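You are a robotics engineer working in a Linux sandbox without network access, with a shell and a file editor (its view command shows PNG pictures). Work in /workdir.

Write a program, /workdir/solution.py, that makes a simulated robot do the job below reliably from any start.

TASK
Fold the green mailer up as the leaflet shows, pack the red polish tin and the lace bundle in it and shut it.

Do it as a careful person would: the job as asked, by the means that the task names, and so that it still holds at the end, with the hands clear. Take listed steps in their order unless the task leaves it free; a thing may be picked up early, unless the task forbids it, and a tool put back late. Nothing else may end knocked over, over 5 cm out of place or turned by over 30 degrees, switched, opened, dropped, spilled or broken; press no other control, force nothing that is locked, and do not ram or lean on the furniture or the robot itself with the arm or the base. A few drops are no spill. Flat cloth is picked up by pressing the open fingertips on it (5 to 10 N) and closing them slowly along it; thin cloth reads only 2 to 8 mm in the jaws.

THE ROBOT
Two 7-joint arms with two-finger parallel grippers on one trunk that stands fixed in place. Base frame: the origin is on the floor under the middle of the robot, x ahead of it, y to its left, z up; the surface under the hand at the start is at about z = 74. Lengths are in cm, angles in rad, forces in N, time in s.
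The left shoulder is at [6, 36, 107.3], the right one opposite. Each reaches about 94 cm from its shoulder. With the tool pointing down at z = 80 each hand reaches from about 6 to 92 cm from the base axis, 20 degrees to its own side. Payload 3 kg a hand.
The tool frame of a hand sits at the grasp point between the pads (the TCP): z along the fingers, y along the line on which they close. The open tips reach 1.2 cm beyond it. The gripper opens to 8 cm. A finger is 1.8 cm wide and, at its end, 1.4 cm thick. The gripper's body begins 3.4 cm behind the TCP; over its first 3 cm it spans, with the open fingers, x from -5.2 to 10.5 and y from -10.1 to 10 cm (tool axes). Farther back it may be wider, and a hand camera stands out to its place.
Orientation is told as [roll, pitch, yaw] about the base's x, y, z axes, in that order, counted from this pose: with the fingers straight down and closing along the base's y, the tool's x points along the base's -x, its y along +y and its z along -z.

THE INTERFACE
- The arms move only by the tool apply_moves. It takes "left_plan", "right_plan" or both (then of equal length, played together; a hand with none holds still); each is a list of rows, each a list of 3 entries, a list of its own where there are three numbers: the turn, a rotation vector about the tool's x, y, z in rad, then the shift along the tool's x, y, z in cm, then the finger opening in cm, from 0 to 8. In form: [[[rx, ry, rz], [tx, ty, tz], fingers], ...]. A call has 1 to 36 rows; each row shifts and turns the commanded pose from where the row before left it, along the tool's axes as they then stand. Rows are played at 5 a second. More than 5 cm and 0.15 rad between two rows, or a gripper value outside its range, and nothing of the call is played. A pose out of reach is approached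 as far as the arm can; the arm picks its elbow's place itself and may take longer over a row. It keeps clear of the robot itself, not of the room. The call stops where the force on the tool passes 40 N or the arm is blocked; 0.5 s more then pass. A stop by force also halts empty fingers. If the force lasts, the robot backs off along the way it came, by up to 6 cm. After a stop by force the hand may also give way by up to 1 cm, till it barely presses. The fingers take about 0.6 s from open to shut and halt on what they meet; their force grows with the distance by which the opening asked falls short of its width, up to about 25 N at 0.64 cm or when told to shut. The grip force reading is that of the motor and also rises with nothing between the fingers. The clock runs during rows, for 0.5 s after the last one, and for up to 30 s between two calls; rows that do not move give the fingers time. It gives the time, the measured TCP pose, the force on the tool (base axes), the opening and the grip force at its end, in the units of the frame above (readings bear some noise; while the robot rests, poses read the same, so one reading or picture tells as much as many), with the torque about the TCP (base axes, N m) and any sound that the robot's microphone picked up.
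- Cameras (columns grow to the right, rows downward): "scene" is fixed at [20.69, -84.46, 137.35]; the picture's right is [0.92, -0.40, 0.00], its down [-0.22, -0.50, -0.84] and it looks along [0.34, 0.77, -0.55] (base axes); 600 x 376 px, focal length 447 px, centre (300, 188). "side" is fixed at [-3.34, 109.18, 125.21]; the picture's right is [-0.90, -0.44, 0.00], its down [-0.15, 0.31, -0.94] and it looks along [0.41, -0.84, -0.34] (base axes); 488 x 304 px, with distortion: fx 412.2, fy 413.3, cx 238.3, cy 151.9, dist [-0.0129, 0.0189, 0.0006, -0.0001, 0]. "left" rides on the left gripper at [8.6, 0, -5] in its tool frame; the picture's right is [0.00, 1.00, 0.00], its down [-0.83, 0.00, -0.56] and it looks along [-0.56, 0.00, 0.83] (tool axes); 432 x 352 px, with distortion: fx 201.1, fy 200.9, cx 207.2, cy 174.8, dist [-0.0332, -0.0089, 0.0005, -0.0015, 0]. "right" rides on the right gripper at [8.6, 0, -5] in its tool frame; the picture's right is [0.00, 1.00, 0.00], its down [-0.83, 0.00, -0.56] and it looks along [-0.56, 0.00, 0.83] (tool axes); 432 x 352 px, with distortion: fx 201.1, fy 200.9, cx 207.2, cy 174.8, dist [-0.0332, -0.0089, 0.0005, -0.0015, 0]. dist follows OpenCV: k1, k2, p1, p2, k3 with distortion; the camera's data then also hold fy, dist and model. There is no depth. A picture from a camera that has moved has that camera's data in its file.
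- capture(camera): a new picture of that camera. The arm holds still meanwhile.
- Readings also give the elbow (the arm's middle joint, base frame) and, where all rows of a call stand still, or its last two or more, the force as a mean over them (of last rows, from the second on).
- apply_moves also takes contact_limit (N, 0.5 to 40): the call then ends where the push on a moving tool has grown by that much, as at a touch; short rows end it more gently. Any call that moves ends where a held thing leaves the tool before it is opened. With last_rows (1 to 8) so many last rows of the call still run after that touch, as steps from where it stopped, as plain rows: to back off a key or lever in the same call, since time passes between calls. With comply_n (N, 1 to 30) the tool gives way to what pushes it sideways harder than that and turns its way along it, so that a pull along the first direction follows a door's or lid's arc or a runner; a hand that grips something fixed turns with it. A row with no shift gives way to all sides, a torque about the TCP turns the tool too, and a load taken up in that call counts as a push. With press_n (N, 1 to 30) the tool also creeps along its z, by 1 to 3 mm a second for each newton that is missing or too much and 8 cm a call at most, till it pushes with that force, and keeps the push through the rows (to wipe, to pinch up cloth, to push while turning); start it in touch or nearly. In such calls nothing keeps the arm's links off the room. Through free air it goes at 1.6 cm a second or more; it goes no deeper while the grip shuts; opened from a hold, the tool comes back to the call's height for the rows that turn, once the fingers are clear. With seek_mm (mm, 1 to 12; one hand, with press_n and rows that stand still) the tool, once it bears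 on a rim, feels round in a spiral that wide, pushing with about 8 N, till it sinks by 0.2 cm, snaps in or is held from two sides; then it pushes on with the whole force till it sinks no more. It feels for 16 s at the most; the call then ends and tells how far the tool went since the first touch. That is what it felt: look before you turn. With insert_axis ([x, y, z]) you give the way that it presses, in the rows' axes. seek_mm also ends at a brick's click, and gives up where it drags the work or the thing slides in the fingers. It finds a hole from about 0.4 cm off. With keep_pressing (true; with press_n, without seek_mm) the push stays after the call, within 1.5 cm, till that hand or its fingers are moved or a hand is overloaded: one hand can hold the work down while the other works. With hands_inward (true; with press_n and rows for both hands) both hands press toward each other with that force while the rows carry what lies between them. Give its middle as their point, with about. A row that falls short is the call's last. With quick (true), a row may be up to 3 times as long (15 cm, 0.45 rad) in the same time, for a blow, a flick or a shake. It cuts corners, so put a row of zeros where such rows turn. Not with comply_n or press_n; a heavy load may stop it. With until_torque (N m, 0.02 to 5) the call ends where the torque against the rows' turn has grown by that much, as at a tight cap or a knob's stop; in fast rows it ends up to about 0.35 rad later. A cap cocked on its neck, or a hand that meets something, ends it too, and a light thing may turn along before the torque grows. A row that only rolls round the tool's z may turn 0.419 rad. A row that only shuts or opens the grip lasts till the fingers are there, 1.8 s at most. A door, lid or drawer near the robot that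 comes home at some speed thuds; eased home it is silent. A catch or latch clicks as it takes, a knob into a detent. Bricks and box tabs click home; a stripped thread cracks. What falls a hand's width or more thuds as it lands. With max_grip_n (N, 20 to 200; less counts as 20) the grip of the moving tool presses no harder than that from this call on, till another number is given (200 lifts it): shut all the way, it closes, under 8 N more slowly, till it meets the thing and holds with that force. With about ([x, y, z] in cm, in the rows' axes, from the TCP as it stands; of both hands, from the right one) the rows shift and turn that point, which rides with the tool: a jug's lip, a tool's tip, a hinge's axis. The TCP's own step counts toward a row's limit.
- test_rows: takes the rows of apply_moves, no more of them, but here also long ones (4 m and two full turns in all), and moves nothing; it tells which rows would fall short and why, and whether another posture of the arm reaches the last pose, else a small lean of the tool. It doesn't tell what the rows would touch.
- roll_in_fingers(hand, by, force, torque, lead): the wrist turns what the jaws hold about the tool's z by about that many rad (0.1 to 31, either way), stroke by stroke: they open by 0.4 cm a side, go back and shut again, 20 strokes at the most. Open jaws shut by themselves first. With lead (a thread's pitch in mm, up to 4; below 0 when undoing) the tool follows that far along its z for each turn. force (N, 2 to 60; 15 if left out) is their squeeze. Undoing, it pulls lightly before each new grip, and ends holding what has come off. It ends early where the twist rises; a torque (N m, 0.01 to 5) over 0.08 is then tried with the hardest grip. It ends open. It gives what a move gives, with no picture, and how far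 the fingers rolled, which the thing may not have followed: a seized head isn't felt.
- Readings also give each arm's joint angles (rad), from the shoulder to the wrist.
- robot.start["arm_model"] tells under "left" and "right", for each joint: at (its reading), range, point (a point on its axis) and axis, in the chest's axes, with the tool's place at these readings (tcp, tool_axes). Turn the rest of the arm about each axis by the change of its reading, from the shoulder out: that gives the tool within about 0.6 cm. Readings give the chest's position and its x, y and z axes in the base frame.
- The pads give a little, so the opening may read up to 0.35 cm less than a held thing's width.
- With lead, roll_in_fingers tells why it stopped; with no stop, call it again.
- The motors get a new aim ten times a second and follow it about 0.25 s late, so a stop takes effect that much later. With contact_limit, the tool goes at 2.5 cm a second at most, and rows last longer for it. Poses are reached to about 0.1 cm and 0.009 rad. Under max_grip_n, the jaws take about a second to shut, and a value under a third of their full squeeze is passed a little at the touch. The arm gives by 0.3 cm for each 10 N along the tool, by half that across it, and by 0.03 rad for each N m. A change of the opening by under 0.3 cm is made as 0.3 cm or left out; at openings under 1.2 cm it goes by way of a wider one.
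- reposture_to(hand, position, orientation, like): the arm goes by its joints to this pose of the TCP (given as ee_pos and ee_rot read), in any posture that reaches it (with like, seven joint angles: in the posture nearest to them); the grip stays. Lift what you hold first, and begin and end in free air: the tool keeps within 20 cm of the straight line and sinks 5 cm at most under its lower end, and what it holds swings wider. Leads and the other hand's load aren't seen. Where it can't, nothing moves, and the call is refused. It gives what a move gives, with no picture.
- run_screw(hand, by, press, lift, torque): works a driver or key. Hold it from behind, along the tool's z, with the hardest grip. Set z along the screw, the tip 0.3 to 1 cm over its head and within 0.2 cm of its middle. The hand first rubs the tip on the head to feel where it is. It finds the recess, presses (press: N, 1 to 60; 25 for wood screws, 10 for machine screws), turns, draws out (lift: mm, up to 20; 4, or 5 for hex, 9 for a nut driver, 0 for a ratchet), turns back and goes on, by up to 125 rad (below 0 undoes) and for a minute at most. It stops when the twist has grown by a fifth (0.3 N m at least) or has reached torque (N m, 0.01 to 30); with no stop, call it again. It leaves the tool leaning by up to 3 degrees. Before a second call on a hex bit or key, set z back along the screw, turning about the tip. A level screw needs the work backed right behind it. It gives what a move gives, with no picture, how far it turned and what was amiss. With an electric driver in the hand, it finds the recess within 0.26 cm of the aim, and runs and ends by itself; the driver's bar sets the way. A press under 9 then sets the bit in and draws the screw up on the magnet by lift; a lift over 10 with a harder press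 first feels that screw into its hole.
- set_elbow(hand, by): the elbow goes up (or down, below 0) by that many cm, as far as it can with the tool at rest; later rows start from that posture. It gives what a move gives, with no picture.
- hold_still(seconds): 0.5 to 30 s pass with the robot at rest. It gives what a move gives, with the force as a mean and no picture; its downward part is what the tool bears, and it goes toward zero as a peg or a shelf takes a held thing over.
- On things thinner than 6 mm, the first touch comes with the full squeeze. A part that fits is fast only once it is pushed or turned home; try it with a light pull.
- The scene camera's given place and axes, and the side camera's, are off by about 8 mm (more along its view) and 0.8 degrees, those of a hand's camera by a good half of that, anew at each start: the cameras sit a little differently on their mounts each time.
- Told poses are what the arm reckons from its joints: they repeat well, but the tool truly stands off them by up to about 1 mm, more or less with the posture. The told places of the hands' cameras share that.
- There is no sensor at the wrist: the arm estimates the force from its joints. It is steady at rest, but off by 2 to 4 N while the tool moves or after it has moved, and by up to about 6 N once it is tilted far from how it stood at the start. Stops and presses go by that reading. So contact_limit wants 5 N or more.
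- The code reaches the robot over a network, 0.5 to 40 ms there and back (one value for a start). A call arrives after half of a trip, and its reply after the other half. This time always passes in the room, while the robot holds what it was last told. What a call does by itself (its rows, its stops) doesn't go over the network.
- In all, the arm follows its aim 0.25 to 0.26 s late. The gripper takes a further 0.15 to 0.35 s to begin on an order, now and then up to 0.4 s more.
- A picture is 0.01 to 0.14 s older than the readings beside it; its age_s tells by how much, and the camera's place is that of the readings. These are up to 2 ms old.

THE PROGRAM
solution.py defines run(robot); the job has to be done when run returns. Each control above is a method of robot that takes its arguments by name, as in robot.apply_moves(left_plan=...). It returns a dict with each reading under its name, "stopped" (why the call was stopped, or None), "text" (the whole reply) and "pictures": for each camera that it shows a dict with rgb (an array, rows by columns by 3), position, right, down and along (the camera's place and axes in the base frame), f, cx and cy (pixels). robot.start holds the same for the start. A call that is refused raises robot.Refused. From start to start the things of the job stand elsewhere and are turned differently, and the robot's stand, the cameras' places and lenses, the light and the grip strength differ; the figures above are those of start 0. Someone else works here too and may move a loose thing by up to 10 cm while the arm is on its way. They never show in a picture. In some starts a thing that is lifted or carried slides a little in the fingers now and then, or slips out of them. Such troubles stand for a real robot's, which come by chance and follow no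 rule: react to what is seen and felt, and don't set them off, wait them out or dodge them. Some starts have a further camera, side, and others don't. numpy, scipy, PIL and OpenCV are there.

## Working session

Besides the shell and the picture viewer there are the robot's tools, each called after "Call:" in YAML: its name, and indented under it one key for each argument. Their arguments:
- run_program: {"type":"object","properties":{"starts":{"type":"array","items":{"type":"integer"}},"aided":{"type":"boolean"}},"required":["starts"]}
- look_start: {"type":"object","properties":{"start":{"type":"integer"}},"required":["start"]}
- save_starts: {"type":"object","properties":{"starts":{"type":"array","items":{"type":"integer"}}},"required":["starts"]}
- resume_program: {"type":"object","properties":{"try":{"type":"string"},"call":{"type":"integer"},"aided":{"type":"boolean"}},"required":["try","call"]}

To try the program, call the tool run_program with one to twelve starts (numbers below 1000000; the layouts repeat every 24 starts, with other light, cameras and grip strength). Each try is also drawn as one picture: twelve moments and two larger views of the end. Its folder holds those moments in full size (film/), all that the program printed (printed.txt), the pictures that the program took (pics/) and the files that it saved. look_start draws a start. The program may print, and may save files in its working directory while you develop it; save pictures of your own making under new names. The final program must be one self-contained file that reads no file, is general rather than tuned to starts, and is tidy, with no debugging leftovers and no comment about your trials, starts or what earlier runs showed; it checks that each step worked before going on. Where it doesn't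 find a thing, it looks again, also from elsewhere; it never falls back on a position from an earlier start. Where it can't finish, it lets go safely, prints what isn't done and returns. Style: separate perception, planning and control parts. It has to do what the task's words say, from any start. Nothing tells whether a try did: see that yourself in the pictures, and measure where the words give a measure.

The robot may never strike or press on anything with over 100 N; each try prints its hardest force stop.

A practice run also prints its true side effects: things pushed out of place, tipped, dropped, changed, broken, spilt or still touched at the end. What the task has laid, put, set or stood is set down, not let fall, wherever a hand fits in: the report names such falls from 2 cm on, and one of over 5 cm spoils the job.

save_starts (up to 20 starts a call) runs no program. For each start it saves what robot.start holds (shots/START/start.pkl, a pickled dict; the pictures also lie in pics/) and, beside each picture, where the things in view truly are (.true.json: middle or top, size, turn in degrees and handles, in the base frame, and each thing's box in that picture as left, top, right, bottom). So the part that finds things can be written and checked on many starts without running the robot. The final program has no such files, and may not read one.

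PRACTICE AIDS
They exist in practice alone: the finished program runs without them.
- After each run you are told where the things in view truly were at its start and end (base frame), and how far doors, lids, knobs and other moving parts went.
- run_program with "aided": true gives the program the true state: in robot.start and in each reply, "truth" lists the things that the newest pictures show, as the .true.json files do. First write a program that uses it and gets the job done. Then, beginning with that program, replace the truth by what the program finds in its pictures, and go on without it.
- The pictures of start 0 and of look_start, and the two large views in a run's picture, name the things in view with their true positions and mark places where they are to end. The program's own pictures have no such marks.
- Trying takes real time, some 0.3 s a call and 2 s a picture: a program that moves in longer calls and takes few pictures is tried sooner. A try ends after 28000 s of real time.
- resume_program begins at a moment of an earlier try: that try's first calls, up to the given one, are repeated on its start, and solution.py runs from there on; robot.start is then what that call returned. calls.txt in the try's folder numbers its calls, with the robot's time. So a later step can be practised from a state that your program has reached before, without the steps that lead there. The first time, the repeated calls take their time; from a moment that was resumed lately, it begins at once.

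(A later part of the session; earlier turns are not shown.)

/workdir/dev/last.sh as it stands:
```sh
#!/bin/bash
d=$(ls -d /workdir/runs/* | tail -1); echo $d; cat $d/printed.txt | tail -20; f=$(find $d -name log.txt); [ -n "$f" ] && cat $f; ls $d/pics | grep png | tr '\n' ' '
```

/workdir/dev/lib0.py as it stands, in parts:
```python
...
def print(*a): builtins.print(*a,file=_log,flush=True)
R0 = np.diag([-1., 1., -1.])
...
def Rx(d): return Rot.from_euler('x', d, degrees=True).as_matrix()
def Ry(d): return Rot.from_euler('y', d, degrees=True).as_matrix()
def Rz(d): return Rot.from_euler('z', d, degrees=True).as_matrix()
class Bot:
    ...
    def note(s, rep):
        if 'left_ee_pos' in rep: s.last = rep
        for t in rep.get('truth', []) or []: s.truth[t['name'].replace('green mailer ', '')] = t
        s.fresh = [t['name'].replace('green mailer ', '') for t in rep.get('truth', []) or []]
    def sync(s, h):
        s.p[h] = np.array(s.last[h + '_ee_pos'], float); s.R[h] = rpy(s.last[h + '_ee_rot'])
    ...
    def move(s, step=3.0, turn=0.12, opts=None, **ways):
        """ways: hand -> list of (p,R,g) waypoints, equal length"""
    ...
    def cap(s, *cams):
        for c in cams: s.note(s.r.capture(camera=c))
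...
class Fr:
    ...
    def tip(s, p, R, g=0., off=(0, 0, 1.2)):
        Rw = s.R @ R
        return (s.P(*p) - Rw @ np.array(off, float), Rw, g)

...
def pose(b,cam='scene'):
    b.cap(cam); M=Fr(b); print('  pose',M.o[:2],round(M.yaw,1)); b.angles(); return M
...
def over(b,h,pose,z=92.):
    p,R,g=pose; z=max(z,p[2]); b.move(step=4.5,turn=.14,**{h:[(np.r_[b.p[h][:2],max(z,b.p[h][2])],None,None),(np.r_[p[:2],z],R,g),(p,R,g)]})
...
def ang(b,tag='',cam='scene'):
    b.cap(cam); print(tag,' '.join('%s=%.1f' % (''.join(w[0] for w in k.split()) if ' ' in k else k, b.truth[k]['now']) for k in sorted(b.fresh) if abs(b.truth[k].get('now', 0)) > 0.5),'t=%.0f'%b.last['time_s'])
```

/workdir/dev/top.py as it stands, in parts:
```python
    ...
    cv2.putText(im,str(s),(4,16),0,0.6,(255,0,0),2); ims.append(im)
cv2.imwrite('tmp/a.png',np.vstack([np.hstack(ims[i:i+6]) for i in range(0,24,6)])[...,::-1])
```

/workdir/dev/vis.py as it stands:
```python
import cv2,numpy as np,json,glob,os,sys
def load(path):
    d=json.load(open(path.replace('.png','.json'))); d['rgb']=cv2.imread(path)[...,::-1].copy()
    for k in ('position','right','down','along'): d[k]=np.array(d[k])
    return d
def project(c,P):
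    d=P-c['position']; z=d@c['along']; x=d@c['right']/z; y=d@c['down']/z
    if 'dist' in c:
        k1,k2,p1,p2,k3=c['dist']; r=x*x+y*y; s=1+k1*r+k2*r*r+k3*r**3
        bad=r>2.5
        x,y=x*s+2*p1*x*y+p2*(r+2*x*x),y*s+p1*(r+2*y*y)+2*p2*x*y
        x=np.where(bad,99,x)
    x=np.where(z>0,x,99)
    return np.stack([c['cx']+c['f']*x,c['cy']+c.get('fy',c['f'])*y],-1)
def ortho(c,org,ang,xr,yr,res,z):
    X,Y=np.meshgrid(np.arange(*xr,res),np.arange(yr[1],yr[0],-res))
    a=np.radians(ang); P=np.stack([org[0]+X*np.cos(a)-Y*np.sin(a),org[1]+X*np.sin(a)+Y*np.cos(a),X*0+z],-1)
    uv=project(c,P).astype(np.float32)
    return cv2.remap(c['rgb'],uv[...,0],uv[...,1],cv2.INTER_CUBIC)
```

```bash
cd /workdir; tail -1 runs/016_start22/calls.txt | cut -c1-150; cat dev/lib0.py > solution.py; cat >> solution.py <<'E'
def run(robot):
    b=Bot(robot); M=pose(b); b.g['right']=6
    def L(y,z,roll=3,zp=1.2,f=4): return M.tip((0,y,z),Rx(-roll)@R0,8,(0,f,zp))
    def A(t,r=5.2,roll=3,f=4):
        return L(16.8+r*np.cos(np.radians(t)),r*np.sin(np.radians(t)),roll,f=f)
    def go(a,c,st=1): b.move(step=st,left=[A(t) for t in np.linspace(a,c,int(abs(c-a)/10)+1)[1:]])
    go(35,130); ang(b,'in'); go(130,45,.25); ang(b,'slow release')
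    go(45,130); b.note(robot.hold_still(seconds=20)); ang(b,'in'); go(130,45,.25); ang(b,'20 s')
    go(45,130); [b.note(robot.hold_still(seconds=30)) for i in range(3)]; ang(b,'in'); go(130,45,.25); ang(b,'90 s')
    b.note(robot.hold_still(seconds=30)); ang(b,'rested')
    b.move(step=1,left=[A(90,5.2,0,-4)]); ang(b,'')
    for t,u in ((70,50),(40,30)):
        b.move(step=.5,left=[A(t,4.5,0,-4),A(u,4.5,0,-4)]); ang(b,'back')
        b.move(step=.25,left=[A(t,4.5,0,-4),A(90,4.5,0,-4)]); ang(b,'free')
E
```

```text
55 73.7 s capture
```

Call:
resume_program:
  try: "016_start22"
  call: 55
  aided: true

```text
start 22: the program ran to its end; ended at 259 s after 29 calls; force stops 0; side effects: wm box is still touched; picture: runs/017_start22/film.png
truly, at the start (base frame, cm): green mailer middle [54.4, 1.3, 74.1], turned -83.0 degrees; red polish tin middle [65.2, 25.1, 75.0], turned 38.0 degrees; green mailer inside top [54.8, 1.3, 74.3], turned -83.0 degrees; lace bundle middle [53.3, -37.0, 74.8], turned -75.0 degrees; green mailer left inner wall middle [51.9, 21.1, 74.1], turned to 0.0 degrees (shut 90.0, open 0.0); green mailer left wall top middle [52.3, 17.7, 74.1], turned to 0.0 degrees (shut 90.0, open 0.0); green mailer left outer wall middle [52.8, 14.2, 74.1], turned to -0.0 degrees (shut 90.0, open 0.0); green mailer left front ear middle [44.3, 12.1, 74.1], turned to -0.0 degrees (shut 90.0, open 0.0); green mailer left back ear middle [61.5, 14.3, 74.1], turned to 0.0 degrees (shut 90.0, open 0.0); green mailer right inner wall middle [56.8, -18.5, 74.1], turned to 0.0 degrees (shut 90.0, open 0.0); green mailer right wall top middle [56.4, -15.1, 74.1], turned to 0.0 degrees (shut 90.0, open 0.0); green mailer right front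 ear middle [47.2, -11.7, 74.1], turned to -0.0 degrees (shut 90.0, open 0.0); green mailer right outer wall middle [56.0, -11.6, 74.1], turned to -0.0 degrees (shut 90.0, open 0.0); green mailer front wall middle [45.7, 0.2, 74.1], turned to 0.0 degrees (shut 90.0, open 0.0); green mailer left lid wing middle [70.4, 14.4, 74.1], turned to 0.0 degrees (shut 90.0, open 0.0); green mailer back wall middle [63.1, 2.4, 74.1], turned to -0.0 degrees (shut 90.0, open 0.0)
truly, at the end (base frame, cm): green mailer middle [54.7, 0.8, 74.1], turned -83.0 degrees; red polish tin middle [65.2, 25.1, 75.0], turned 38.0 degrees; green mailer inside top [55.1, 0.9, 74.3], turned -83.0 degrees; lace bundle middle [53.3, -37.0, 74.8], turned -75.0 degrees; green mailer left inner wall middle [52.4, 19.4, 76.6], turned to 53.8 degrees (shut 90.0, open 0.0); green mailer left wall top middle [52.7, 17.2, 74.2], turned to -1.6 degrees (shut 90.0, open 0.0); green mailer back wall middle [63.5, 1.9, 74.1], turned to 0.0 degrees (shut 90.0, open 0.0); green mailer left outer wall middle [53.1, 13.7, 74.2], turned to 0.2 degrees (shut 90.0, open 0.0); green mailer front wall middle [46.0, -0.2, 74.2], turned to 0.0 degrees (shut 90.0, open 0.0); green mailer right outer wall middle [56.3, -12.1, 74.1], turned to 0.0 degrees (shut 90.0, open 0.0); green mailer right back ear middle [64.7, -10.0, 74.2], turned to 0.0 degrees (shut 90.0, open 0.0); green mailer right front ear middle [47.5, -12.1, 74.2], turned to 0.0 degrees (shut 90.0, open 0.0); green mailer left front ear middle [44.7, 11.7, 74.2], turned to 0.0 degrees (shut 90.0, open 0.0); green mailer left back ear middle [61.9, 13.8, 74.2], turned to 0.0 degrees (shut 90.0, open 0.0); green mailer right wall top middle [56.7, -15.5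, 74.2], turned to -0.0 degrees (shut 90.0, open 0.0); green mailer right inner wall middle [57.1, -18.9, 74.2], turned to 0.0 degrees (shut 90.0, open 0.0)
truly, parts that move: green mailer left inner wall turns from 90 (shut) to 0 (open) degrees: 0 at the start, 0 to 132.6 on the way, 53.8 at the end; green mailer left wall top turns from 90 (shut) to 0 (open) degrees: 0 at the start, -3 to 9.2 on the way, -1.6 at the end; green mailer left outer wall turns from 90 (shut) to 0 (open) degrees: -0 at the start, -0 to 3.3 on the way, 0.2 at the end; green mailer left front ear turns from 90 (shut) to 0 (open) degrees: -0 at the start, -0 to -0 on the way, 0 at the end; green mailer left back ear turns from 90 (shut) to 0 (open) degrees: 0 at the start, 0 to 0 on the way, 0 at the end; green mailer right inner wall turns from 90 (shut) to 0 (open) degrees: 0 at the start, 0 to 0 on the way, 0 at the end; green mailer right wall top turns from 90 (shut) to 0 (open) degrees: 0 at the start, 0 to 0 on the way, -0 at the end; green mailer right front ear turns from 90 (shut) to 0 (open) degrees: -0 at the start, -0 to -0 on the way, 0 at the end
```

```bash
cd /workdir; dev/last.sh | grep -v png
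```

```text
/workdir/runs/017_start22
  pose [54.63  0.77] 6.9
    liw=67 low=1 lwt=1 [([54.6, 0.8, 74.1], -83.0, 0)]
in liw=124.4 low=2.0 lwt=7.0 t=76
slow release liw=67.7 low=0.9 lwt=1.4 t=83
in liw=124.5 low=2.2 lwt=7.0 t=106
20 s liw=70.5 low=0.9 lwt=1.4 t=113
in liw=124.9 low=1.8 lwt=6.7 t=207
90 s liw=70.9 low=0.9 lwt=1.4 t=214
rested liw=70.9 low=0.9 lwt=1.4 t=244
 liw=70.9 low=0.9 lwt=1.4 t=246
back liw=48.9 lwt=-0.9 t=248
free liw=55.3 lwt=-0.9 t=252
back liw=30.4 lwt=-3.0 t=254
free liw=53.8 lwt=-1.6 t=259
```

```bash
cd /workdir
cat dev/lib0.py > solution.py; cat >> solution.py <<'E'
def run(robot):
    b=Bot(robot); M=pose(b)
    RC=Ry(34.2)@R0
    for X,Y in ((-4,10),(10,8),(20,6)):
        over(b,'left',M.tip((X,Y,14),RC,8,(8.6,0,-5)),95); b.cap('left')
E
```

```text
(no output)
```

Call:
run_program:
  starts: [13]
  aided: true

```text
start 13: the program ran to its end; ended at 8 s after 7 calls; force stops 0; side effects: none; picture: runs/018_start13/film.png
truly, at the start (base frame, cm): green mailer middle [51.3, 9.3, 74.1], turned -83.0 degrees; red polish tin middle [58.0, 37.8, 75.0], turned -47.0 degrees; green mailer inside top [51.7, 9.4, 74.3], turned -83.0 degrees; lace bundle middle [46.5, -24.9, 74.8], turned -71.0 degrees; green mailer right back ear middle [61.3, -1.5, 74.1], turned to 0.0 degrees (shut 90.0, open 0.0); green mailer right inner wall middle [53.7, -10.4, 74.1], turned to 0.0 degrees (shut 90.0, open 0.0); green mailer right wall top middle [53.3, -7.0, 74.1], turned to 0.0 degrees (shut 90.0, open 0.0); green mailer right lid wing middle [70.0, 0.5, 74.1], turned to 0.0 degrees (shut 90.0, open 0.0); green mailer right outer wall middle [52.8, -3.6, 74.1], turned to -0.0 degrees (shut 90.0, open 0.0);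 green mailer left inner wall middle [48.8, 29.1, 74.1], turned to 0.0 degrees (shut 90.0, open 0.0); green mailer left wall top middle [49.2, 25.7, 74.1], turned to 0.0 degrees (shut 90.0, open 0.0); green mailer left back ear middle [58.4, 22.3, 74.1], turned to 0.0 degrees (shut 90.0, open 0.0); green mailer left outer wall middle [49.7, 22.2, 74.1], turned to -0.0 degrees (shut 90.0, open 0.0); leaflet middle [84.8, -32.5, 87.3], turned -77.0 degrees; green mailer left lid wing middle [67.3, 22.4, 74.1], turned to 0.0 degrees (shut 90.0, open 0.0); green mailer right front ear middle [44.1, -3.6, 74.1], turned to -0.0 degrees (shut 90.0, open 0.0)
truly, at the end (base frame, cm): green mailer middle [51.3, 9.3, 74.1], turned -83.0 degrees; red polish tin middle [58.0, 37.8, 75.0], turned -47.0 degrees; green mailer inside top [51.7, 9.4, 74.3], turned -83.0 degrees; lace bundle middle [46.5, -24.9, 74.8], turned -71.0 degrees; green mailer left lid wing middle [67.3, 22.4, 74.1], turned to 0.0 degrees (shut 90.0, open 0.0); green mailer lid middle [68.6, 11.5, 74.1], turned to -0.0 degrees (shut 90.0, open 0.0); green mailer tuck flap middle [76.8, 12.5, 74.1], turned to -0.0 degrees (shut 90.0, open 0.0); green mailer left back ear middle [58.4, 22.3, 74.1], turned to 0.0 degrees (shut 90.0, open 0.0); green mailer back wall middle [60.0, 10.4, 74.1], turned to -0.0 degrees (shut 90.0, open 0.0); green mailer right lid wing middle [70.0, 0.5, 74.1], turned to 0.0 degrees (shut 90.0, open 0.0); green mailer right back ear middle [61.3, -1.5, 74.1], turned to 0.0 degrees (shut 90.0, open 0.0); green mailer right inner wall middle [53.7, -10.4, 74.1], turned to 0.0 degrees (shut 90.0, open 0.0); green mailer left outer wall middle [49.7, 22.2, 74.1], turned to -0.0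 degrees (shut 90.0, open 0.0); green mailer right wall top middle [53.3, -7.0, 74.1], turned to 0.0 degrees (shut 90.0, open 0.0); green mailer right outer wall middle [52.8, -3.6, 74.1], turned to -0.0 degrees (shut 90.0, open 0.0); green mailer left wall top middle [49.2, 25.7, 74.1], turned to 0.0 degrees (shut 90.0, open 0.0)
truly, parts that move: green mailer right back ear turns from 90 (shut) to 0 (open) degrees: 0 at the start, 0 to 0 on the way, 0 at the end; green mailer right inner wall turns from 90 (shut) to 0 (open) degrees: 0 at the start, 0 to 0 on the way, 0 at the end; green mailer right wall top turns from 90 (shut) to 0 (open) degrees: 0 at the start, 0 to 0 on the way, 0 at the end; green mailer right lid wing turns from 90 (shut) to 0 (open) degrees: 0 at the start, 0 to 0 on the way, 0 at the end; green mailer right outer wall turns from 90 (shut) to 0 (open) degrees: -0 at the start, -0 to -0 on the way, -0 at the end; green mailer left inner wall turns from 90 (shut) to 0 (open) degrees: 0 at the start, 0 to 0 on the way, 0 at the end; green mailer left wall top turns from 90 (shut) to 0 (open) degrees: 0 at the start, 0 to 0 on the way, 0 at the end; green mailer left back ear turns from 90 (shut) to 0 (open) degrees: 0 at the start, 0 to 0 on the way, 0 at the end
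```

```bash
cd /workdir; dev/last.sh; python3 - <<'E'
import sys; sys.path.insert(0,'dev')
from vis import *
d=sorted(glob.glob('runs/*'))[-1]; fs=sorted(glob.glob(d+'/pics/*left.png'))[1:]
ims=[]
for f,xr in zip(fs,((-14,2),(2,18),(14,30))):
    im=ortho(load(f),(51.3,9.3),7,xr,(-2,25),1/32,74.3)
    im=np.clip((im/255.)**.6*300,0,255).astype(np.uint8)
    for x in range(xr[0],xr[1],2):
        for y in range(-2,25,2): cv2.circle(im,(int((x-xr[0])*32),int((25-y)*32)),1,(255,255,0),-1)
        cv2.putText(im,str(x),(int((x-xr[0])*32),12),0,.4,(255,255,255))
    for y in range(0,25,2): cv2.putText(im,str(y),(0,int((25-y)*32)),0,.4,(255,255,255))
    ims.append(im)
cv2.imwrite('tmp/a.png',np.hstack(ims)[...,::-1])
E
```

```text
/workdir/runs/018_start13
  pose [51.26  9.33] 7.0
     [([51.3, 9.3, 74.1], -83.0, 0)]
SHORT ['left hand out of reach, approached as far as the arm can: row 7 (row 7: the arm is stretched; short by 3.1 cm and 0.0 rad)']
000_left.png 000_right.png 000_scene.png 000_side.png 001_scene.png 003_left.png 006_left.png 008_left.png 
```

View /workdir/tmp/a.png

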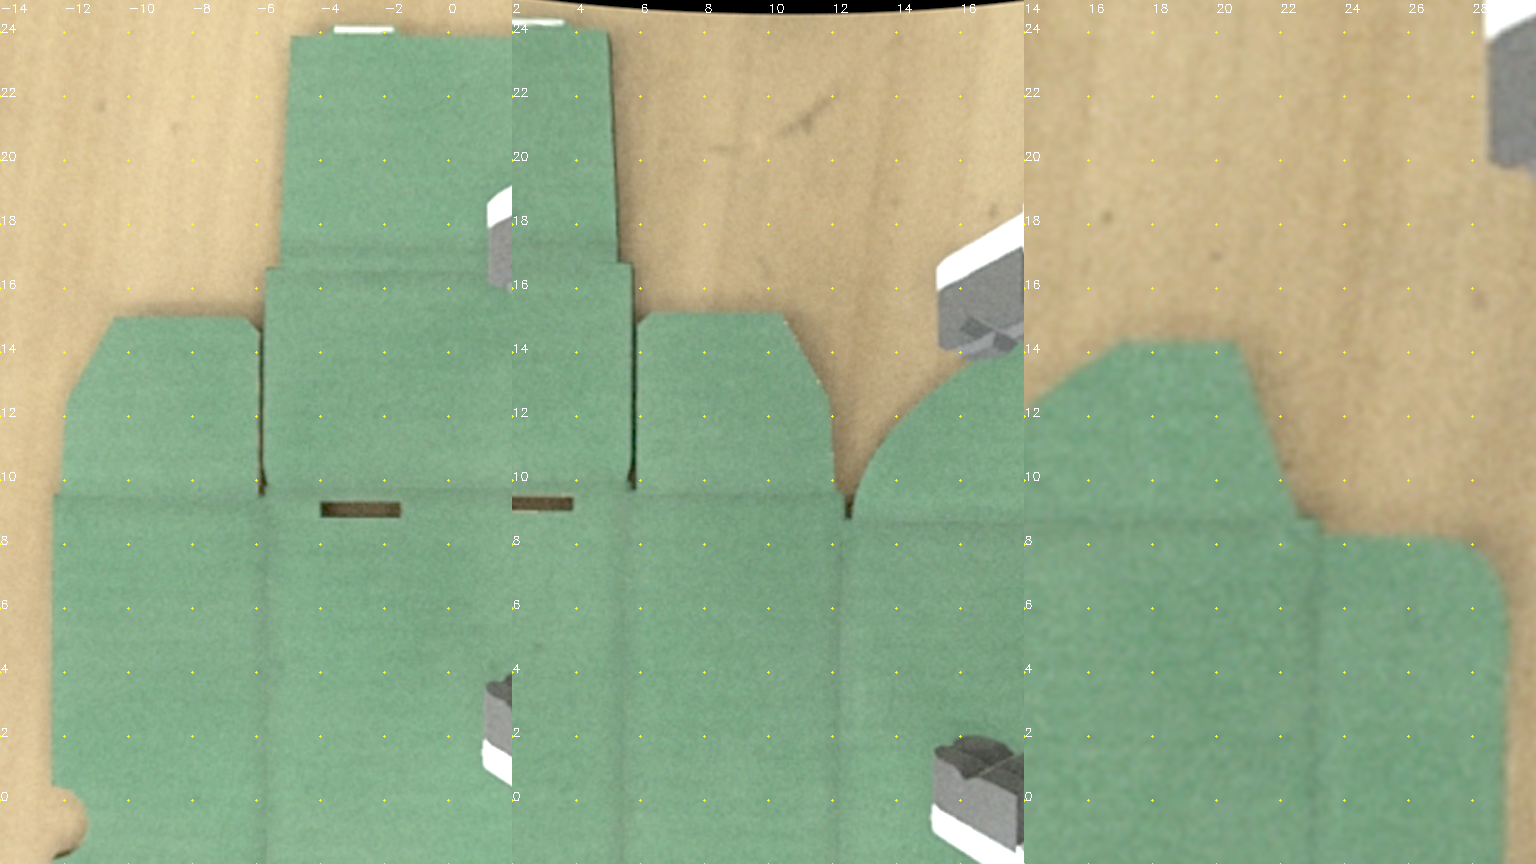

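```bash
cd /workdir
cat > dev/geo.py <<'E'
import numpy as np, cv2
from scipy.spatial import ConvexHull
from scipy.spatial.transform import Rotation as Rot
R0=np.diag([-1.,1.,-1.])
def Rv(v,d): return Rot.from_rotvec(np.radians(d)*np.array(v,float)).as_matrix()
Rx=lambda d:Rv((1,0,0),d); Ry=lambda d:Rv((0,1,0),d); Rz=lambda d:Rv((0,0,1),d)
rect=lambda a,b,c,d:[(a,c),(b,c),(b,d),(a,d)]
P={'base':(None,(0,0),(0,1),rect(-5.65,5.65,-9.83,9.83)),'fw':(None,(-5.65,0),(0,1),rect(-11.9,-5.65,-9.49,9.49)),'bw':(None,(5.65,0),(0,-1),rect(5.65,11.95,-9.49,9.49)),
 'lid':('bw',(11.95,0),(0,-1),rect(11.95,22.92,-8.72,8.72)),'tf':('lid',(22.92,0),(0,-1),[(22.92,-8.4),(27.5,-8.4),(28.5,-7),(28.5,7),(27.5,8.4),(22.92,8.4)])}
EAR=[(0,.3),(4.6,.3),(5,.7),(5,4.7),(2.6,6),(0,6.05)]
for n,s in (('l',1),('r',-1)):
    P[n+'fe']=('fw',(0,9.49*s),(s,0),[(-5.65-h,s*(9.49+a)) for a,h in EAR]); P[n+'be']=('bw',(0,9.49*s),(s,0),[(5.65+h,s*(9.49+a)) for a,h in EAR])
    P[n+'ow']=(None,(0,9.83*s),(s,0),rect(-5.55,5.55,9.83*s,16.12*s)); P[n+'wt']=(n+'ow',(0,16.12*s),(s,0),rect(-5.2,5.2,16.12*s,16.8*s))
    P[n+'iw']=(n+'wt',(0,16.8*s),(s,0),[(-5.2,16.8*s),(5.2,16.8*s),(5,22.8*s),(-5,22.8*s)])
    P[n+'lw']=('lid',(0,8.72*s),(s,0),[(x,y*s) for x,y in [(12.3,8.72),(12.7,10.2),(13.6,11.6),(15.2,13),(17.2,14.05),(20.6,14.05),(22.3,8.72)]])
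def put(n,V,a):
    V=np.array(V,float)
    while n and n!='base':
        par,pv,ax,_=P[n]; pv=np.array([*pv,.15]); V=pv+(V-pv)@Rv((*ax,0),a.get(n,0)).T; n=par
    return V
def mailer(a): return {n:put(n,[(x,y,z) for x,y in P[n][3] for z in (0,.3)],a) for n in P}
def box(x,y,z): return [(a,b,c) for a in x for b in y for c in z]
def hand(p,R,g,tag=''):
    S={}
    for n,s in (('f+',1),('f-',-1)):
        S[n]=[(x,s*(g/2+y),z) for x in (-.88,.88) for y,z in ((0,1.2),(1.4,1.2),(2.6,-2.2),(2.6,-3.4),(0,-3.4))]
    S['body']=box((-2.2,2.2),(-10.2,10.2),(-3.4,))+box((-3.2,3.2),(-10.2,10.2),(-7,-10.5))
    S['blk']=box((-5.2,0),(-1.6,1.6),(-4.3,-7.8)); S['cam']=box((8.1,10.5),(-1.3,1.3),(-3.8,-6.6)); S['brk']=box((2,9),(-1,1),(-6.5,-7.5))
    S['l7']=[(4.6*np.cos(t),4.6*np.sin(t),z) for t in np.arange(12)*np.pi/6 for z in (-10.5,-17)]
    S['l6']=[(5.5*np.cos(t),5.5*np.sin(t),z) for t in np.arange(12)*np.pi/6 for z in (-17,-28)]
    return {tag+n:np.array(V,float)@R.T+p for n,V in S.items()}
def dist(A,B):
    """separating-axis gap (negative: overlap)"""
    ha,hb=ConvexHull(A,qhull_options='QJ'),ConvexHull(B,qhull_options='QJ')
    def dirs(h,V):
        e=np.vstack([V[h.simplices[:,i]]-V[h.simplices[:,i-1]] for i in range(3)]); e/=np.linalg.norm(e,axis=1)[:,None]+1e-9
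        e*=np.sign(e@[.61,.53,.59])[:,None]; return np.unique(e.round(2),axis=0)
    c=np.cross(dirs(ha,A)[:,None],dirs(hb,B)[None]).reshape(-1,3); N=np.vstack([ha.equations[:,:3],hb.equations[:,:3],c]); l=np.linalg.norm(N,axis=1); N=N[l>.05]/l[l>.05,None]
    a,b=A@N.T,B@N.T; return np.maximum(a.min(0)-b.max(0),b.min(0)-a.max(0)).max()
def near(H,S,lim=1.,table=True):
    out=[]
    for h,A in H.items():
        if table and A[:,2].min()<lim: out.append((h,'table',round(A[:,2].min(),1)))
        for n,B in S.items():
            if max((A.min(0)-B.max(0)).max(),(B.min(0)-A.max(0)).max())<lim:
                d=dist(A,B)
                if d<lim: out.append((h,n,round(d,1)))
    return ' '.join('%s/%s:%.1f'%o for o in out)
def render(S,az,el,c=(0,0,8),w=50,n=360):
    d=-np.array([np.cos(np.radians(el))*np.cos(np.radians(az)),np.cos(np.radians(el))*np.sin(np.radians(az)),np.sin(np.radians(el))])
    r=np.array([-np.sin(np.radians(az)),np.cos(np.radians(az)),0]); u=np.cross(-d,r); m=int(n*.8)
    X,Y=np.meshgrid((np.arange(n)-n/2)*w/n,-(np.arange(m)-m/2)*w/n); O=np.array(c)+X[...,None]*r+Y[...,None]*u
    Z=np.full((m,n),1e9); I=np.full((m,n,3),235.); ID=np.zeros((m,n),int)
    for k,(name,V) in enumerate(S.items()):
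        E=np.unique(ConvexHull(V).equations.round(4),axis=0); q=E[:,:3]@d; q=np.where(abs(q)<1e-6,1e-6,q); T=-(O@E[:,:3].T+E[:,3])/q
        t0=np.where(q<0,T,-1e9); f=t0.argmax(-1); t0=t0.max(-1); t1=np.where(q>0,T,1e9).min(-1); hit=(t0<t1)&(t0<Z)
        col=(70,170,90) if name in P else (90,120,230) if name[0]=='L' else (230,110,90)
        sh=.55+.45*np.abs(E[:,:3]@(.5*u+.3*r-.8*d)); Z[hit]=t0[hit]; I[hit]=sh[f[hit]][:,None]*col; ID[hit]=k*99+f[hit]+1
    I[1:][ID[1:]!=ID[:-1]]*=.6; I[:,1:][ID[:,1:]!=ID[:,:-1]]*=.6
    return I.astype(np.uint8)
def show(scenes,views=((180,0),(90,0),(180,90),(215,30)),f='tmp/a.png',**k):
    cv2.imwrite(f,np.vstack([np.hstack([render(S,*v,**k) for v in views]) for S in scenes])[...,::-1])
def at(p,R,g,off=(0,0,1.2)): return (np.array(p,float)-R@np.array(off,float),R,g)
E
python3 - <<'E'
import sys; sys.path.insert(0,'/workdir/dev')
from geo import *
import os; os.chdir('/workdir')
a=dict(fw=68,bw=68,lbe=80,riw=25)
R=Rx(-45)@Rz(90)@R0
L=hand(*at((2.5,11,1.8),R,0),'L'); RH=Ry(-22)@Rx(25)@Rz(180)@R0
RH=Ry(-22)@Rx(25)@Rz(90)@R0
H=hand(*at(put('fw',[(-5.65-3.5,-4,.15)],a)[0],RH,.3),'R')
M=mailer(a); print(near(L,M)); print(near(H,M)); print(near(L,H,2,False))
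show([{**M,**L,**H}])
E
```

```text
Lf+/lbe:-0.1 Lf+/low:0.9 Lf-/lbe:0.1 Lf-/low:0.9 Lbody/lfe:0.2 Lbody/llw:0.9
Rf+/fw:-0.0 Rf-/fw:-0.0 Rbody/fw:0.5 Rcam/rfe:-0.6
```

View /workdir/tmp/a.png

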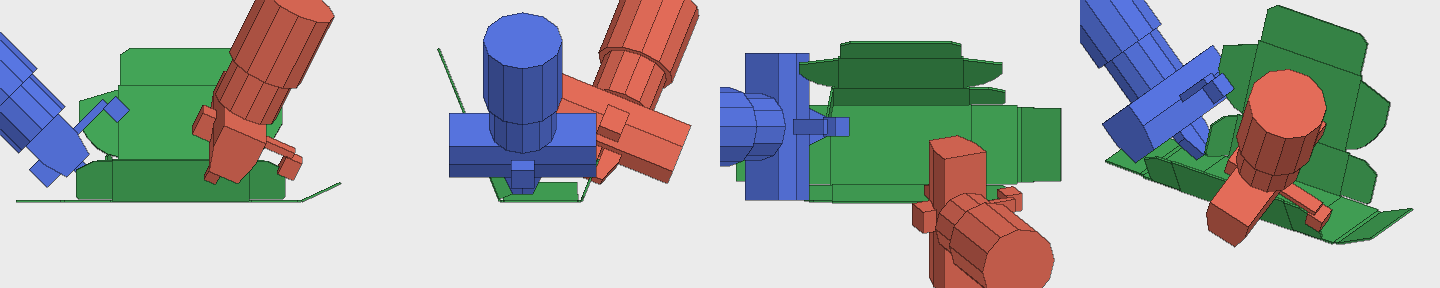

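```bash
cd /workdir; cat > dev/kin.py <<'E'
import numpy as np, pickle
from scipy.spatial.transform import Rotation as Rot
from scipy.optimize import least_squares
class Kin:
    def __init__(s,start,h):
        m=start['arm_model'][h]; A=np.array(start['chest axes']).T; c=np.array(start['chest position'])
        s.at=np.array(m['at']); s.lim=np.array(m['range']); s.pt=np.array(m['point'])@A.T+c; s.ax=np.array(m['axis'])@A.T
        s.ax/=np.linalg.norm(s.ax,axis=1)[:,None]; s.tcp=A@np.array(m['tcp'])+c; s.R=A@np.array(m['tool_axes']).T
    def fk(s,q):
        R=np.eye(3); t=np.zeros(3); pts=[]; axs=[]
        for Q,p,a in zip(Rot.from_rotvec(s.ax*(q-s.at)[:,None]).as_matrix(),s.pt,s.ax):
            pts.append(R@p+t); axs.append(R@a); t=t+R@(p-Q@p); R=R@Q
        return R@s.tcp+t,R@s.R,np.array(pts),np.array(axs)
    def ik(s,p,R,q,pull=None,n=60):
        q=np.array(q,float)
        for i in range(n):
            P,Q,pts,ax=s.fk(q); e=np.r_[(p-P)/30,Rot.from_matrix(R@Q.T).as_rotvec()]
            J=np.vstack([np.cross(ax,P-pts).T/30,ax.T]); Ji=J.T@np.linalg.inv(J@J.T+1e-3*np.eye(6)); d=Ji@e
            if pull is not None and i<n-10: d+=(np.eye(7)-Ji@J)@(pull(q))*.3
            q=np.clip(q+d*min(1,.4/(abs(d).max()+1e-9)),s.lim[:,0],s.lim[:,1])
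        return q,np.linalg.norm(e)
    def margin(s,q): return np.minimum(q-s.lim[:,0],s.lim[:,1]-q)
    def best(s,p,R):
        out=[]
        for q7 in (-2.5,-.8,1.):
            nom=np.array([.3,.2,0,2.,0,1.,-.8]); W=np.array([.1,.1,1,0,.3,0,0])
            pull=lambda q:W*(nom-q)+np.maximum(0,.5-(q-s.lim[:,0]))*3-np.maximum(0,.5-(s.lim[:,1]-q))*3
            q,e=s.ik(p,R,np.r_[nom[:6],q7],pull); out.append((e>3e-3,-s.margin(q).min(),q,e))
        return min(out,key=lambda o:o[:2])[2:]
E
python3 - <<'E'
import sys,os; os.chdir('/workdir'); sys.path.insert(0,'dev')
from geo import *; from kin import *
np.set_printoptions(precision=2,suppress=True,linewidth=150)
st=pickle.load(open('shots/0/start.pkl','rb')); K={h:Kin(st,h) for h in ('left','right')}
for o in ((44,12,74),(50,12,74)):
  for n,h,p,R in [('ear L','left',(2.5,11,1.8),Rx(-45)@Rz(90)@R0),('ear L0','left',(-7,14,1.8),Rx(-45)@Rz(90)@R0),('ear R','right',(2.5,-11,1.8),Rx(45)@Rz(-90)@R0),('ear R0','right',(-7,-14,1.8),Rx(45)@Rz(-90)@R0),
    ('flap','left',(25,3,1.5),Ry(20)@Rz(-90)@R0),('flap over','left',(-9,3,15),Ry(-40)@Rz(-90)@R0),('front','right',(-8.5,-3,2.5),Ry(-30)@Rz(90)@R0),('front over','right',(-3,-3,4),Ry(30)@Rz(90)@R0),
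    ('front L','left',(-7,3,3),Ry(-25)@Rz(-90)@R0),('side R','right',(0,-19,2.5),Rx(30)@R0),('side L','left',(0,19,2.5),Rx(-30)@R0),('baseR','right',(0,-3,0),Ry(-20)@R0),('baseL','left',(1,3,0),Ry(15)@R0)]:
    P_,R_,_=at(np.add(p,o),R,0); q,e=K[h].best(P_,R_); print(n,q,'%.3f'%e,K[h].fk(q)[2][3])
E
```

```text
ear L [0.01 0.43 0.08 2.47 1.4  0.76 0.34] 0.000 [ 26.73  35.17 132.55]
ear L0 [-0.01  0.32  0.03  2.72  1.49  0.78  0.14] 0.000 [ 23.64  35.93 134.81]
ear R [0.51 0.57 0.13 2.21 1.79 0.57 0.49] 0.000 [ 26.25 -23.33 129.6 ]
ear R0 [0.65 0.43 0.06 2.48 2.06 0.63 0.28] 0.000 [ 22.16 -23.19 132.65]
flap [ 0.28  0.98  0.02  1.3   0.09  1.19 -1.32] 0.000 [ 35.63  27.33 117.97]
flap over [ 0.58 -0.27  0.06  2.93 -1.82  0.4   0.8 ] 0.000 [  5.31  35.83 139.97]
front [ 1.11  0.52 -0.1   2.24 -1.32  0.41  0.71] 0.000 [ 16.78 -15.9  130.7 ]
front over [ 0.7   0.7   0.11  1.79  0.34  1.05 -1.  ] 0.000 [ 25.75 -18.09 126.19]
front L [ 0.44  0.27  0.08  2.64 -2.14  0.28  1.06] 0.000 [ 20.51  28.38 135.57]
side R [ 0.51  0.43  0.12  2.4   1.57  0.37 -0.89] 0.000 [ 23.37 -25.03 132.72]
side L [-0.03  0.31  0.06  2.61  1.2   0.55 -1.12] 0.000 [ 23.43  36.08 134.94]
baseR [ 1.26  0.7  -0.37  2.15 -0.38  0.15  1.37] 0.000 [ 16.88 -12.   126.62]
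baseL [0.41 0.48 0.06 2.37 0.17 0.54 0.3 ] 0.000 [ 25.84  26.94 131.63]
ear L [-0.04  0.52  0.11  2.31  1.29  0.77  0.46] 0.000 [ 28.83  35.94 130.68]
ear L0 [-0.04  0.39  0.06  2.57  1.39  0.78  0.26] 0.000 [ 25.51  36.39 133.51]
ear R [0.4  0.65 0.18 2.07 1.59 0.55 0.63] 0.000 [ 29.   -24.64 127.54]
ear R0 [0.53 0.49 0.09 2.35 1.88 0.61 0.39] 0.000 [ 24.8  -24.08 131.23]
flap [ 0.26  1.31  0.02  0.69  0.07  1.48 -1.32] 0.000 [ 37.51  27.41 107.41]
flap over [ 0.5  -0.12  0.02  2.77 -1.94  0.35  0.81] 0.000 [  9.64  33.78 139.7 ]
front [ 1.05  0.58 -0.14  2.14 -1.29  0.36  0.59] 0.000 [ 18.96 -15.69 129.38]
front over [ 0.65  0.81  0.09  1.58  0.3   1.17 -1.01] 0.000 [ 28.24 -18.02 123.1 ]
front L [ 0.32  0.35  0.1   2.51 -2.08  0.24  0.89] 0.000 [ 23.29  29.3  134.21]
side R [ 0.37  0.51  0.18  2.27  1.32  0.37 -0.73] 0.000 [ 26.32 -26.42 131.04]
side L [-0.08  0.4   0.09  2.44  1.06  0.57 -0.98] 0.000 [ 25.79  36.89 133.29]
baseR [ 1.08  0.75 -0.28  2.01 -0.4   0.2   1.28] 0.000 [ 20.81 -12.96 125.11]
baseL [0.37 0.57 0.04 2.18 0.13 0.64 0.29] 0.000 [ 28.19  27.06 129.56]
```

```bash
cd /workdir; cat dev/lib0.py dev/kin.py > solution.py; cat >> solution.py <<'E'
def run(robot):
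    b=Bot(robot); K={h:Kin(robot.start,h) for h in ('left','right')}
    def q(h): return np.array(b.last[h+'_joint angles'])
    def go(h,p,R):
        q0=q(h); p0,Ra=b.p[h],b.R[h]; t=b.last['time_s']; b.move(**{h:(p,R,None)})
        rv=Rot.from_matrix(Ra.T@R).as_rotvec()
        for f in np.linspace(0,1,12)[1:]: q0,e=K[h].ik(p0+(np.array(p)-p0)*f,Ra@Rot.from_rotvec(rv*f).as_matrix(),q0,n=6)
        print(h,p,'real',q(h),np.array(b.last[h+'_elbow']),'minnorm',q0,'%.1fs'%(b.last['time_s']-t))
    h='right'
    go('left',(45,50,100),R0)
    go(h,(40,5,95),Rz(90)@R0); b.note(robot.set_elbow(hand=h,by=-18)); print(q(h),b.last[h+'_elbow'])
    go(h,(40,5,85),Rz(90)@R0); go(h,(36,5,82),Ry(-35)@Rz(90)@R0); go(h,(42,5,82),Ry(35)@Rz(90)@R0); go(h,(36,5,82),Ry(-35)@Rz(90)@R0); go(h,(40,5,85),Rz(90)@R0)
    go(h,(60,5,85),Rz(90)@R0); go(h,(40,5,85),Rz(90)@R0)
    p,R=np.array((46.,0,85)),Rx(45)@Rz(-90)@R0; qq,e=K[h].best(p,R); r=Rot.from_matrix(R@R0.T).as_euler('xyz'); t=b.last['time_s']
    b.note(robot.reposture_to(hand=h,position=p.tolist(),orientation=r.tolist(),like=qq.tolist())); b.sync(h); print(qq,q(h),b.last['time_s']-t,b.p[h]); print(b.last['text'][:300])
    go(h,(38,0,85),R); go(h,(50,0,85),R); b.cap('scene')
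E
```

```text
(no output)
```

Call:
run_program:
  starts: [13]

```text
start 13: the program ran to its end; ended at 29 s after 14 calls; force stops 0; side effects: none; picture: runs/019_start13/film.png
truly, at the start (base frame, cm): green mailer middle [51.3, 9.3, 74.1], turned -83.0 degrees; red polish tin middle [58.0, 37.8, 75.0], turned -47.0 degrees; green mailer inside top [51.7, 9.4, 74.3], turned -83.0 degrees; lace bundle middle [46.5, -24.9, 74.8], turned -71.0 degrees; green mailer right back ear middle [61.3, -1.5, 74.1], turned to 0.0 degrees (shut 90.0, open 0.0); green mailer right inner wall middle [53.7, -10.4, 74.1], turned to 0.0 degrees (shut 90.0, open 0.0); green mailer right wall top middle [53.3, -7.0, 74.1], turned to 0.0 degrees (shut 90.0, open 0.0); green mailer right lid wing middle [70.0, 0.5, 74.1], turned to 0.0 degrees (shut 90.0, open 0.0); green mailer right outer wall middle [52.8, -3.6, 74.1], turned to -0.0 degrees (shut 90.0, open 0.0); green mailer left inner wall middle [48.8, 29.1, 74.1], turned to 0.0 degrees (shut 90.0, open 0.0); green mailer left wall top middle [49.2, 25.7, 74.1], turned to 0.0 degrees (shut 90.0, open 0.0); green mailer left back ear middle [58.4, 22.3, 74.1], turned to 0.0 degrees (shut 90.0, open 0.0); green mailer left outer wall middle [49.7, 22.2, 74.1], turned to -0.0 degrees (shut 90.0, open 0.0); leaflet middle [84.8, -32.5, 87.3], turned -77.0 degrees; green mailer left lid wing middle [67.3, 22.4, 74.1], turned to 0.0 degrees (shut 90.0, open 0.0); green mailer right front ear middle [44.1, -3.6, 74.1], turned to -0.0 degrees (shut 90.0, open 0.0)
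truly, at the end (base frame, cm): green mailer middle [51.3, 9.3, 74.1], turned -83.0 degrees; red polish tin middle [58.0, 37.8, 75.0], turned -47.0 degrees; green mailer inside top [51.7, 9.4, 74.3], turned -83.0 degrees; lace bundle middle [46.5, -24.9, 74.8], turned -71.0 degrees; green mailer right outer wall middle [52.8, -3.6, 74.1], turned to -0.0 degrees (shut 90.0, open 0.0); green mailer right front ear middle [44.1, -3.6, 74.1], turned to -0.0 degrees (shut 90.0, open 0.0); green mailer right wall top middle [53.3, -7.0, 74.1], turned to 0.0 degrees (shut 90.0, open 0.0); green mailer right inner wall middle [53.7, -10.4, 74.1], turned to 0.0 degrees (shut 90.0, open 0.0); green mailer front wall middle [42.5, 8.3, 74.1], turned to 0.0 degrees (shut 90.0, open 0.0); green mailer right back ear middle [61.3, -1.5, 74.1], turned to 0.0 degrees (shut 90.0, open 0.0); green mailer back wall middle [60.0, 10.4, 74.1], turned to -0.0 degrees (shut 90.0, open 0.0); green mailer right lid wing middle [70.0, 0.5, 74.1], turned to 0.0 degrees (shut 90.0, open 0.0); green mailer lid middle [68.6, 11.5, 74.1], turned to -0.0 degrees (shut 90.0, open 0.0); green mailer left front ear middle [41.2, 20.2, 74.1], turned to -0.0 degrees (shut 90.0, open 0.0); green mailer left outer wall middle [49.7, 22.2, 74.1], turned to -0.0 degrees (shut 90.0, open 0.0); green mailer left back ear middle [58.4, 22.3, 74.1], turned to 0.0 degrees (shut 90.0, open 0.0)
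truly, parts that move: green mailer right back ear turns from 90 (shut) to 0 (open) degrees: 0 at the start, 0 to 0 on the way, 0 at the end; green mailer right inner wall turns from 90 (shut) to 0 (open) degrees: 0 at the start, 0 to 0 on the way, 0 at the end; green mailer right wall top turns from 90 (shut) to 0 (open) degrees: 0 at the start, 0 to 0 on the way, 0 at the end; green mailer right lid wing turns from 90 (shut) to 0 (open) degrees: 0 at the start, 0 to 0 on the way, 0 at the end; green mailer right outer wall turns from 90 (shut) to 0 (open) degrees: -0 at the start, -0 to -0 on the way, -0 at the end; green mailer left inner wall turns from 90 (shut) to 0 (open) degrees: 0 at the start, 0 to 0 on the way, 0 at the end; green mailer left wall top turns from 90 (shut) to 0 (open) degrees: 0 at the start, 0 to 0 on the way, 0 at the end; green mailer left back ear turns from 90 (shut) to 0 (open) degrees: 0 at the start, 0 to 0 on the way, 0 at the end
```

```bash
cd /workdir; dev/last.sh
```

```text
/workdir/runs/019_start13
left (45, 50, 100) real [-0.18 -0.31 -0.17  2.6  -0.07  0.85 -0.3 ] [  3.87  36.99 139.91] minnorm [-0.18 -0.31 -0.16  2.6  -0.07  0.85 -0.29] 1.7s
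right (40, 5, 95) real [ 0.46  0.13  0.42  2.26 -0.07  0.76 -0.64] [ 14.91 -27.78 137.62] minnorm [ 0.47  0.13  0.41  2.26 -0.07  0.77 -0.64] 3.4s
[-0.5   1.16  1.61  2.16 -1.21  1.38  0.07] [35.29, -42.5, 120.09]
right (40, 5, 85) real [-0.43  1.24  1.4   2.17 -1.38  1.25  0.11] [ 36.89 -41.28 116.3 ] minnorm [-0.43  1.23  1.4   2.17 -1.38  1.24  0.11] 1.3s
right (36, 5, 82) real [-0.24  1.01  1.28  2.4  -1.93  1.31  0.68] [ 35.11 -35.09 122.01] minnorm [-0.24  1.01  1.28  2.4  -1.92  1.31  0.68] 1.7s
right (42, 5, 82) real [-0.34  1.43  1.33  1.8  -0.88  1.43 -0.27] [ 38.39 -39.1  109.7 ] minnorm [-0.35  1.48  1.36  1.79 -0.92  1.47 -0.25] 2.7s
right (36, 5, 82) real [-0.2   0.91  1.23  2.39 -1.87  1.22  0.7 ] [ 33.59 -33.7  124.59] minnorm [-0.19  0.9   1.22  2.39 -1.87  1.21  0.71] 2.7s
right (40, 5, 85) real [-0.41  1.12  1.35  2.18 -1.3   1.14  0.09] [ 36.   -40.31 119.39] minnorm [-0.41  1.12  1.35  2.18 -1.3   1.15  0.09] 1.7s
right (60, 5, 85) real [-0.26  1.25  1.25  1.6  -1.24  1.26 -0.33] [ 37.8 -36.3 114.8] minnorm [-0.26  1.24  1.25  1.6  -1.24  1.26 -0.33] 2.1s
right (40, 5, 85) real [-0.41  1.12  1.35  2.18 -1.31  1.15  0.09] [ 36.01 -40.3  119.4 ] minnorm [-0.41  1.12  1.35  2.18 -1.3   1.15  0.09] 1.9s
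[0.56 0.33 0.1  2.33 1.65 0.57 0.71] [0.55 0.33 0.11 2.33 1.64 0.57 0.71] 4.800000000000001 [46.03  0.06 84.98]
time_s: 26.7
left_ee_pos: [44.99, 50.0, 100.0]
left_ee_rot: [0.0, 0.0, 0.0]
left_ft_force: [-0.3, 2.5, -1.0]
left_wrist_torque: [-0.21, 0.03, -0.01]
left_opening: 7.99
left_finger_force: 0.1
left_joint angles: [-0.18, -0.309, -0.166, 2.599, -0.066, 0.85, -0.295]
left_elbow: [3.87, 36.99, 139.91]
rig
right (38, 0, 85) real [0.59 0.21 0.18 2.51 1.88 0.52 0.56] [ 17.3  -26.59 136.42] minnorm [0.6  0.22 0.17 2.5  1.87 0.53 0.57] 1.1s
right (50, 0, 85) real [0.5  0.39 0.1  2.23 1.53 0.59 0.78] [ 22.8  -25.8  133.39] minnorm [0.51 0.39 0.09 2.23 1.55 0.6  0.77] 1.3s
000_left.png 000_right.png 000_scene.png 000_side.png 019_scene.png 
```

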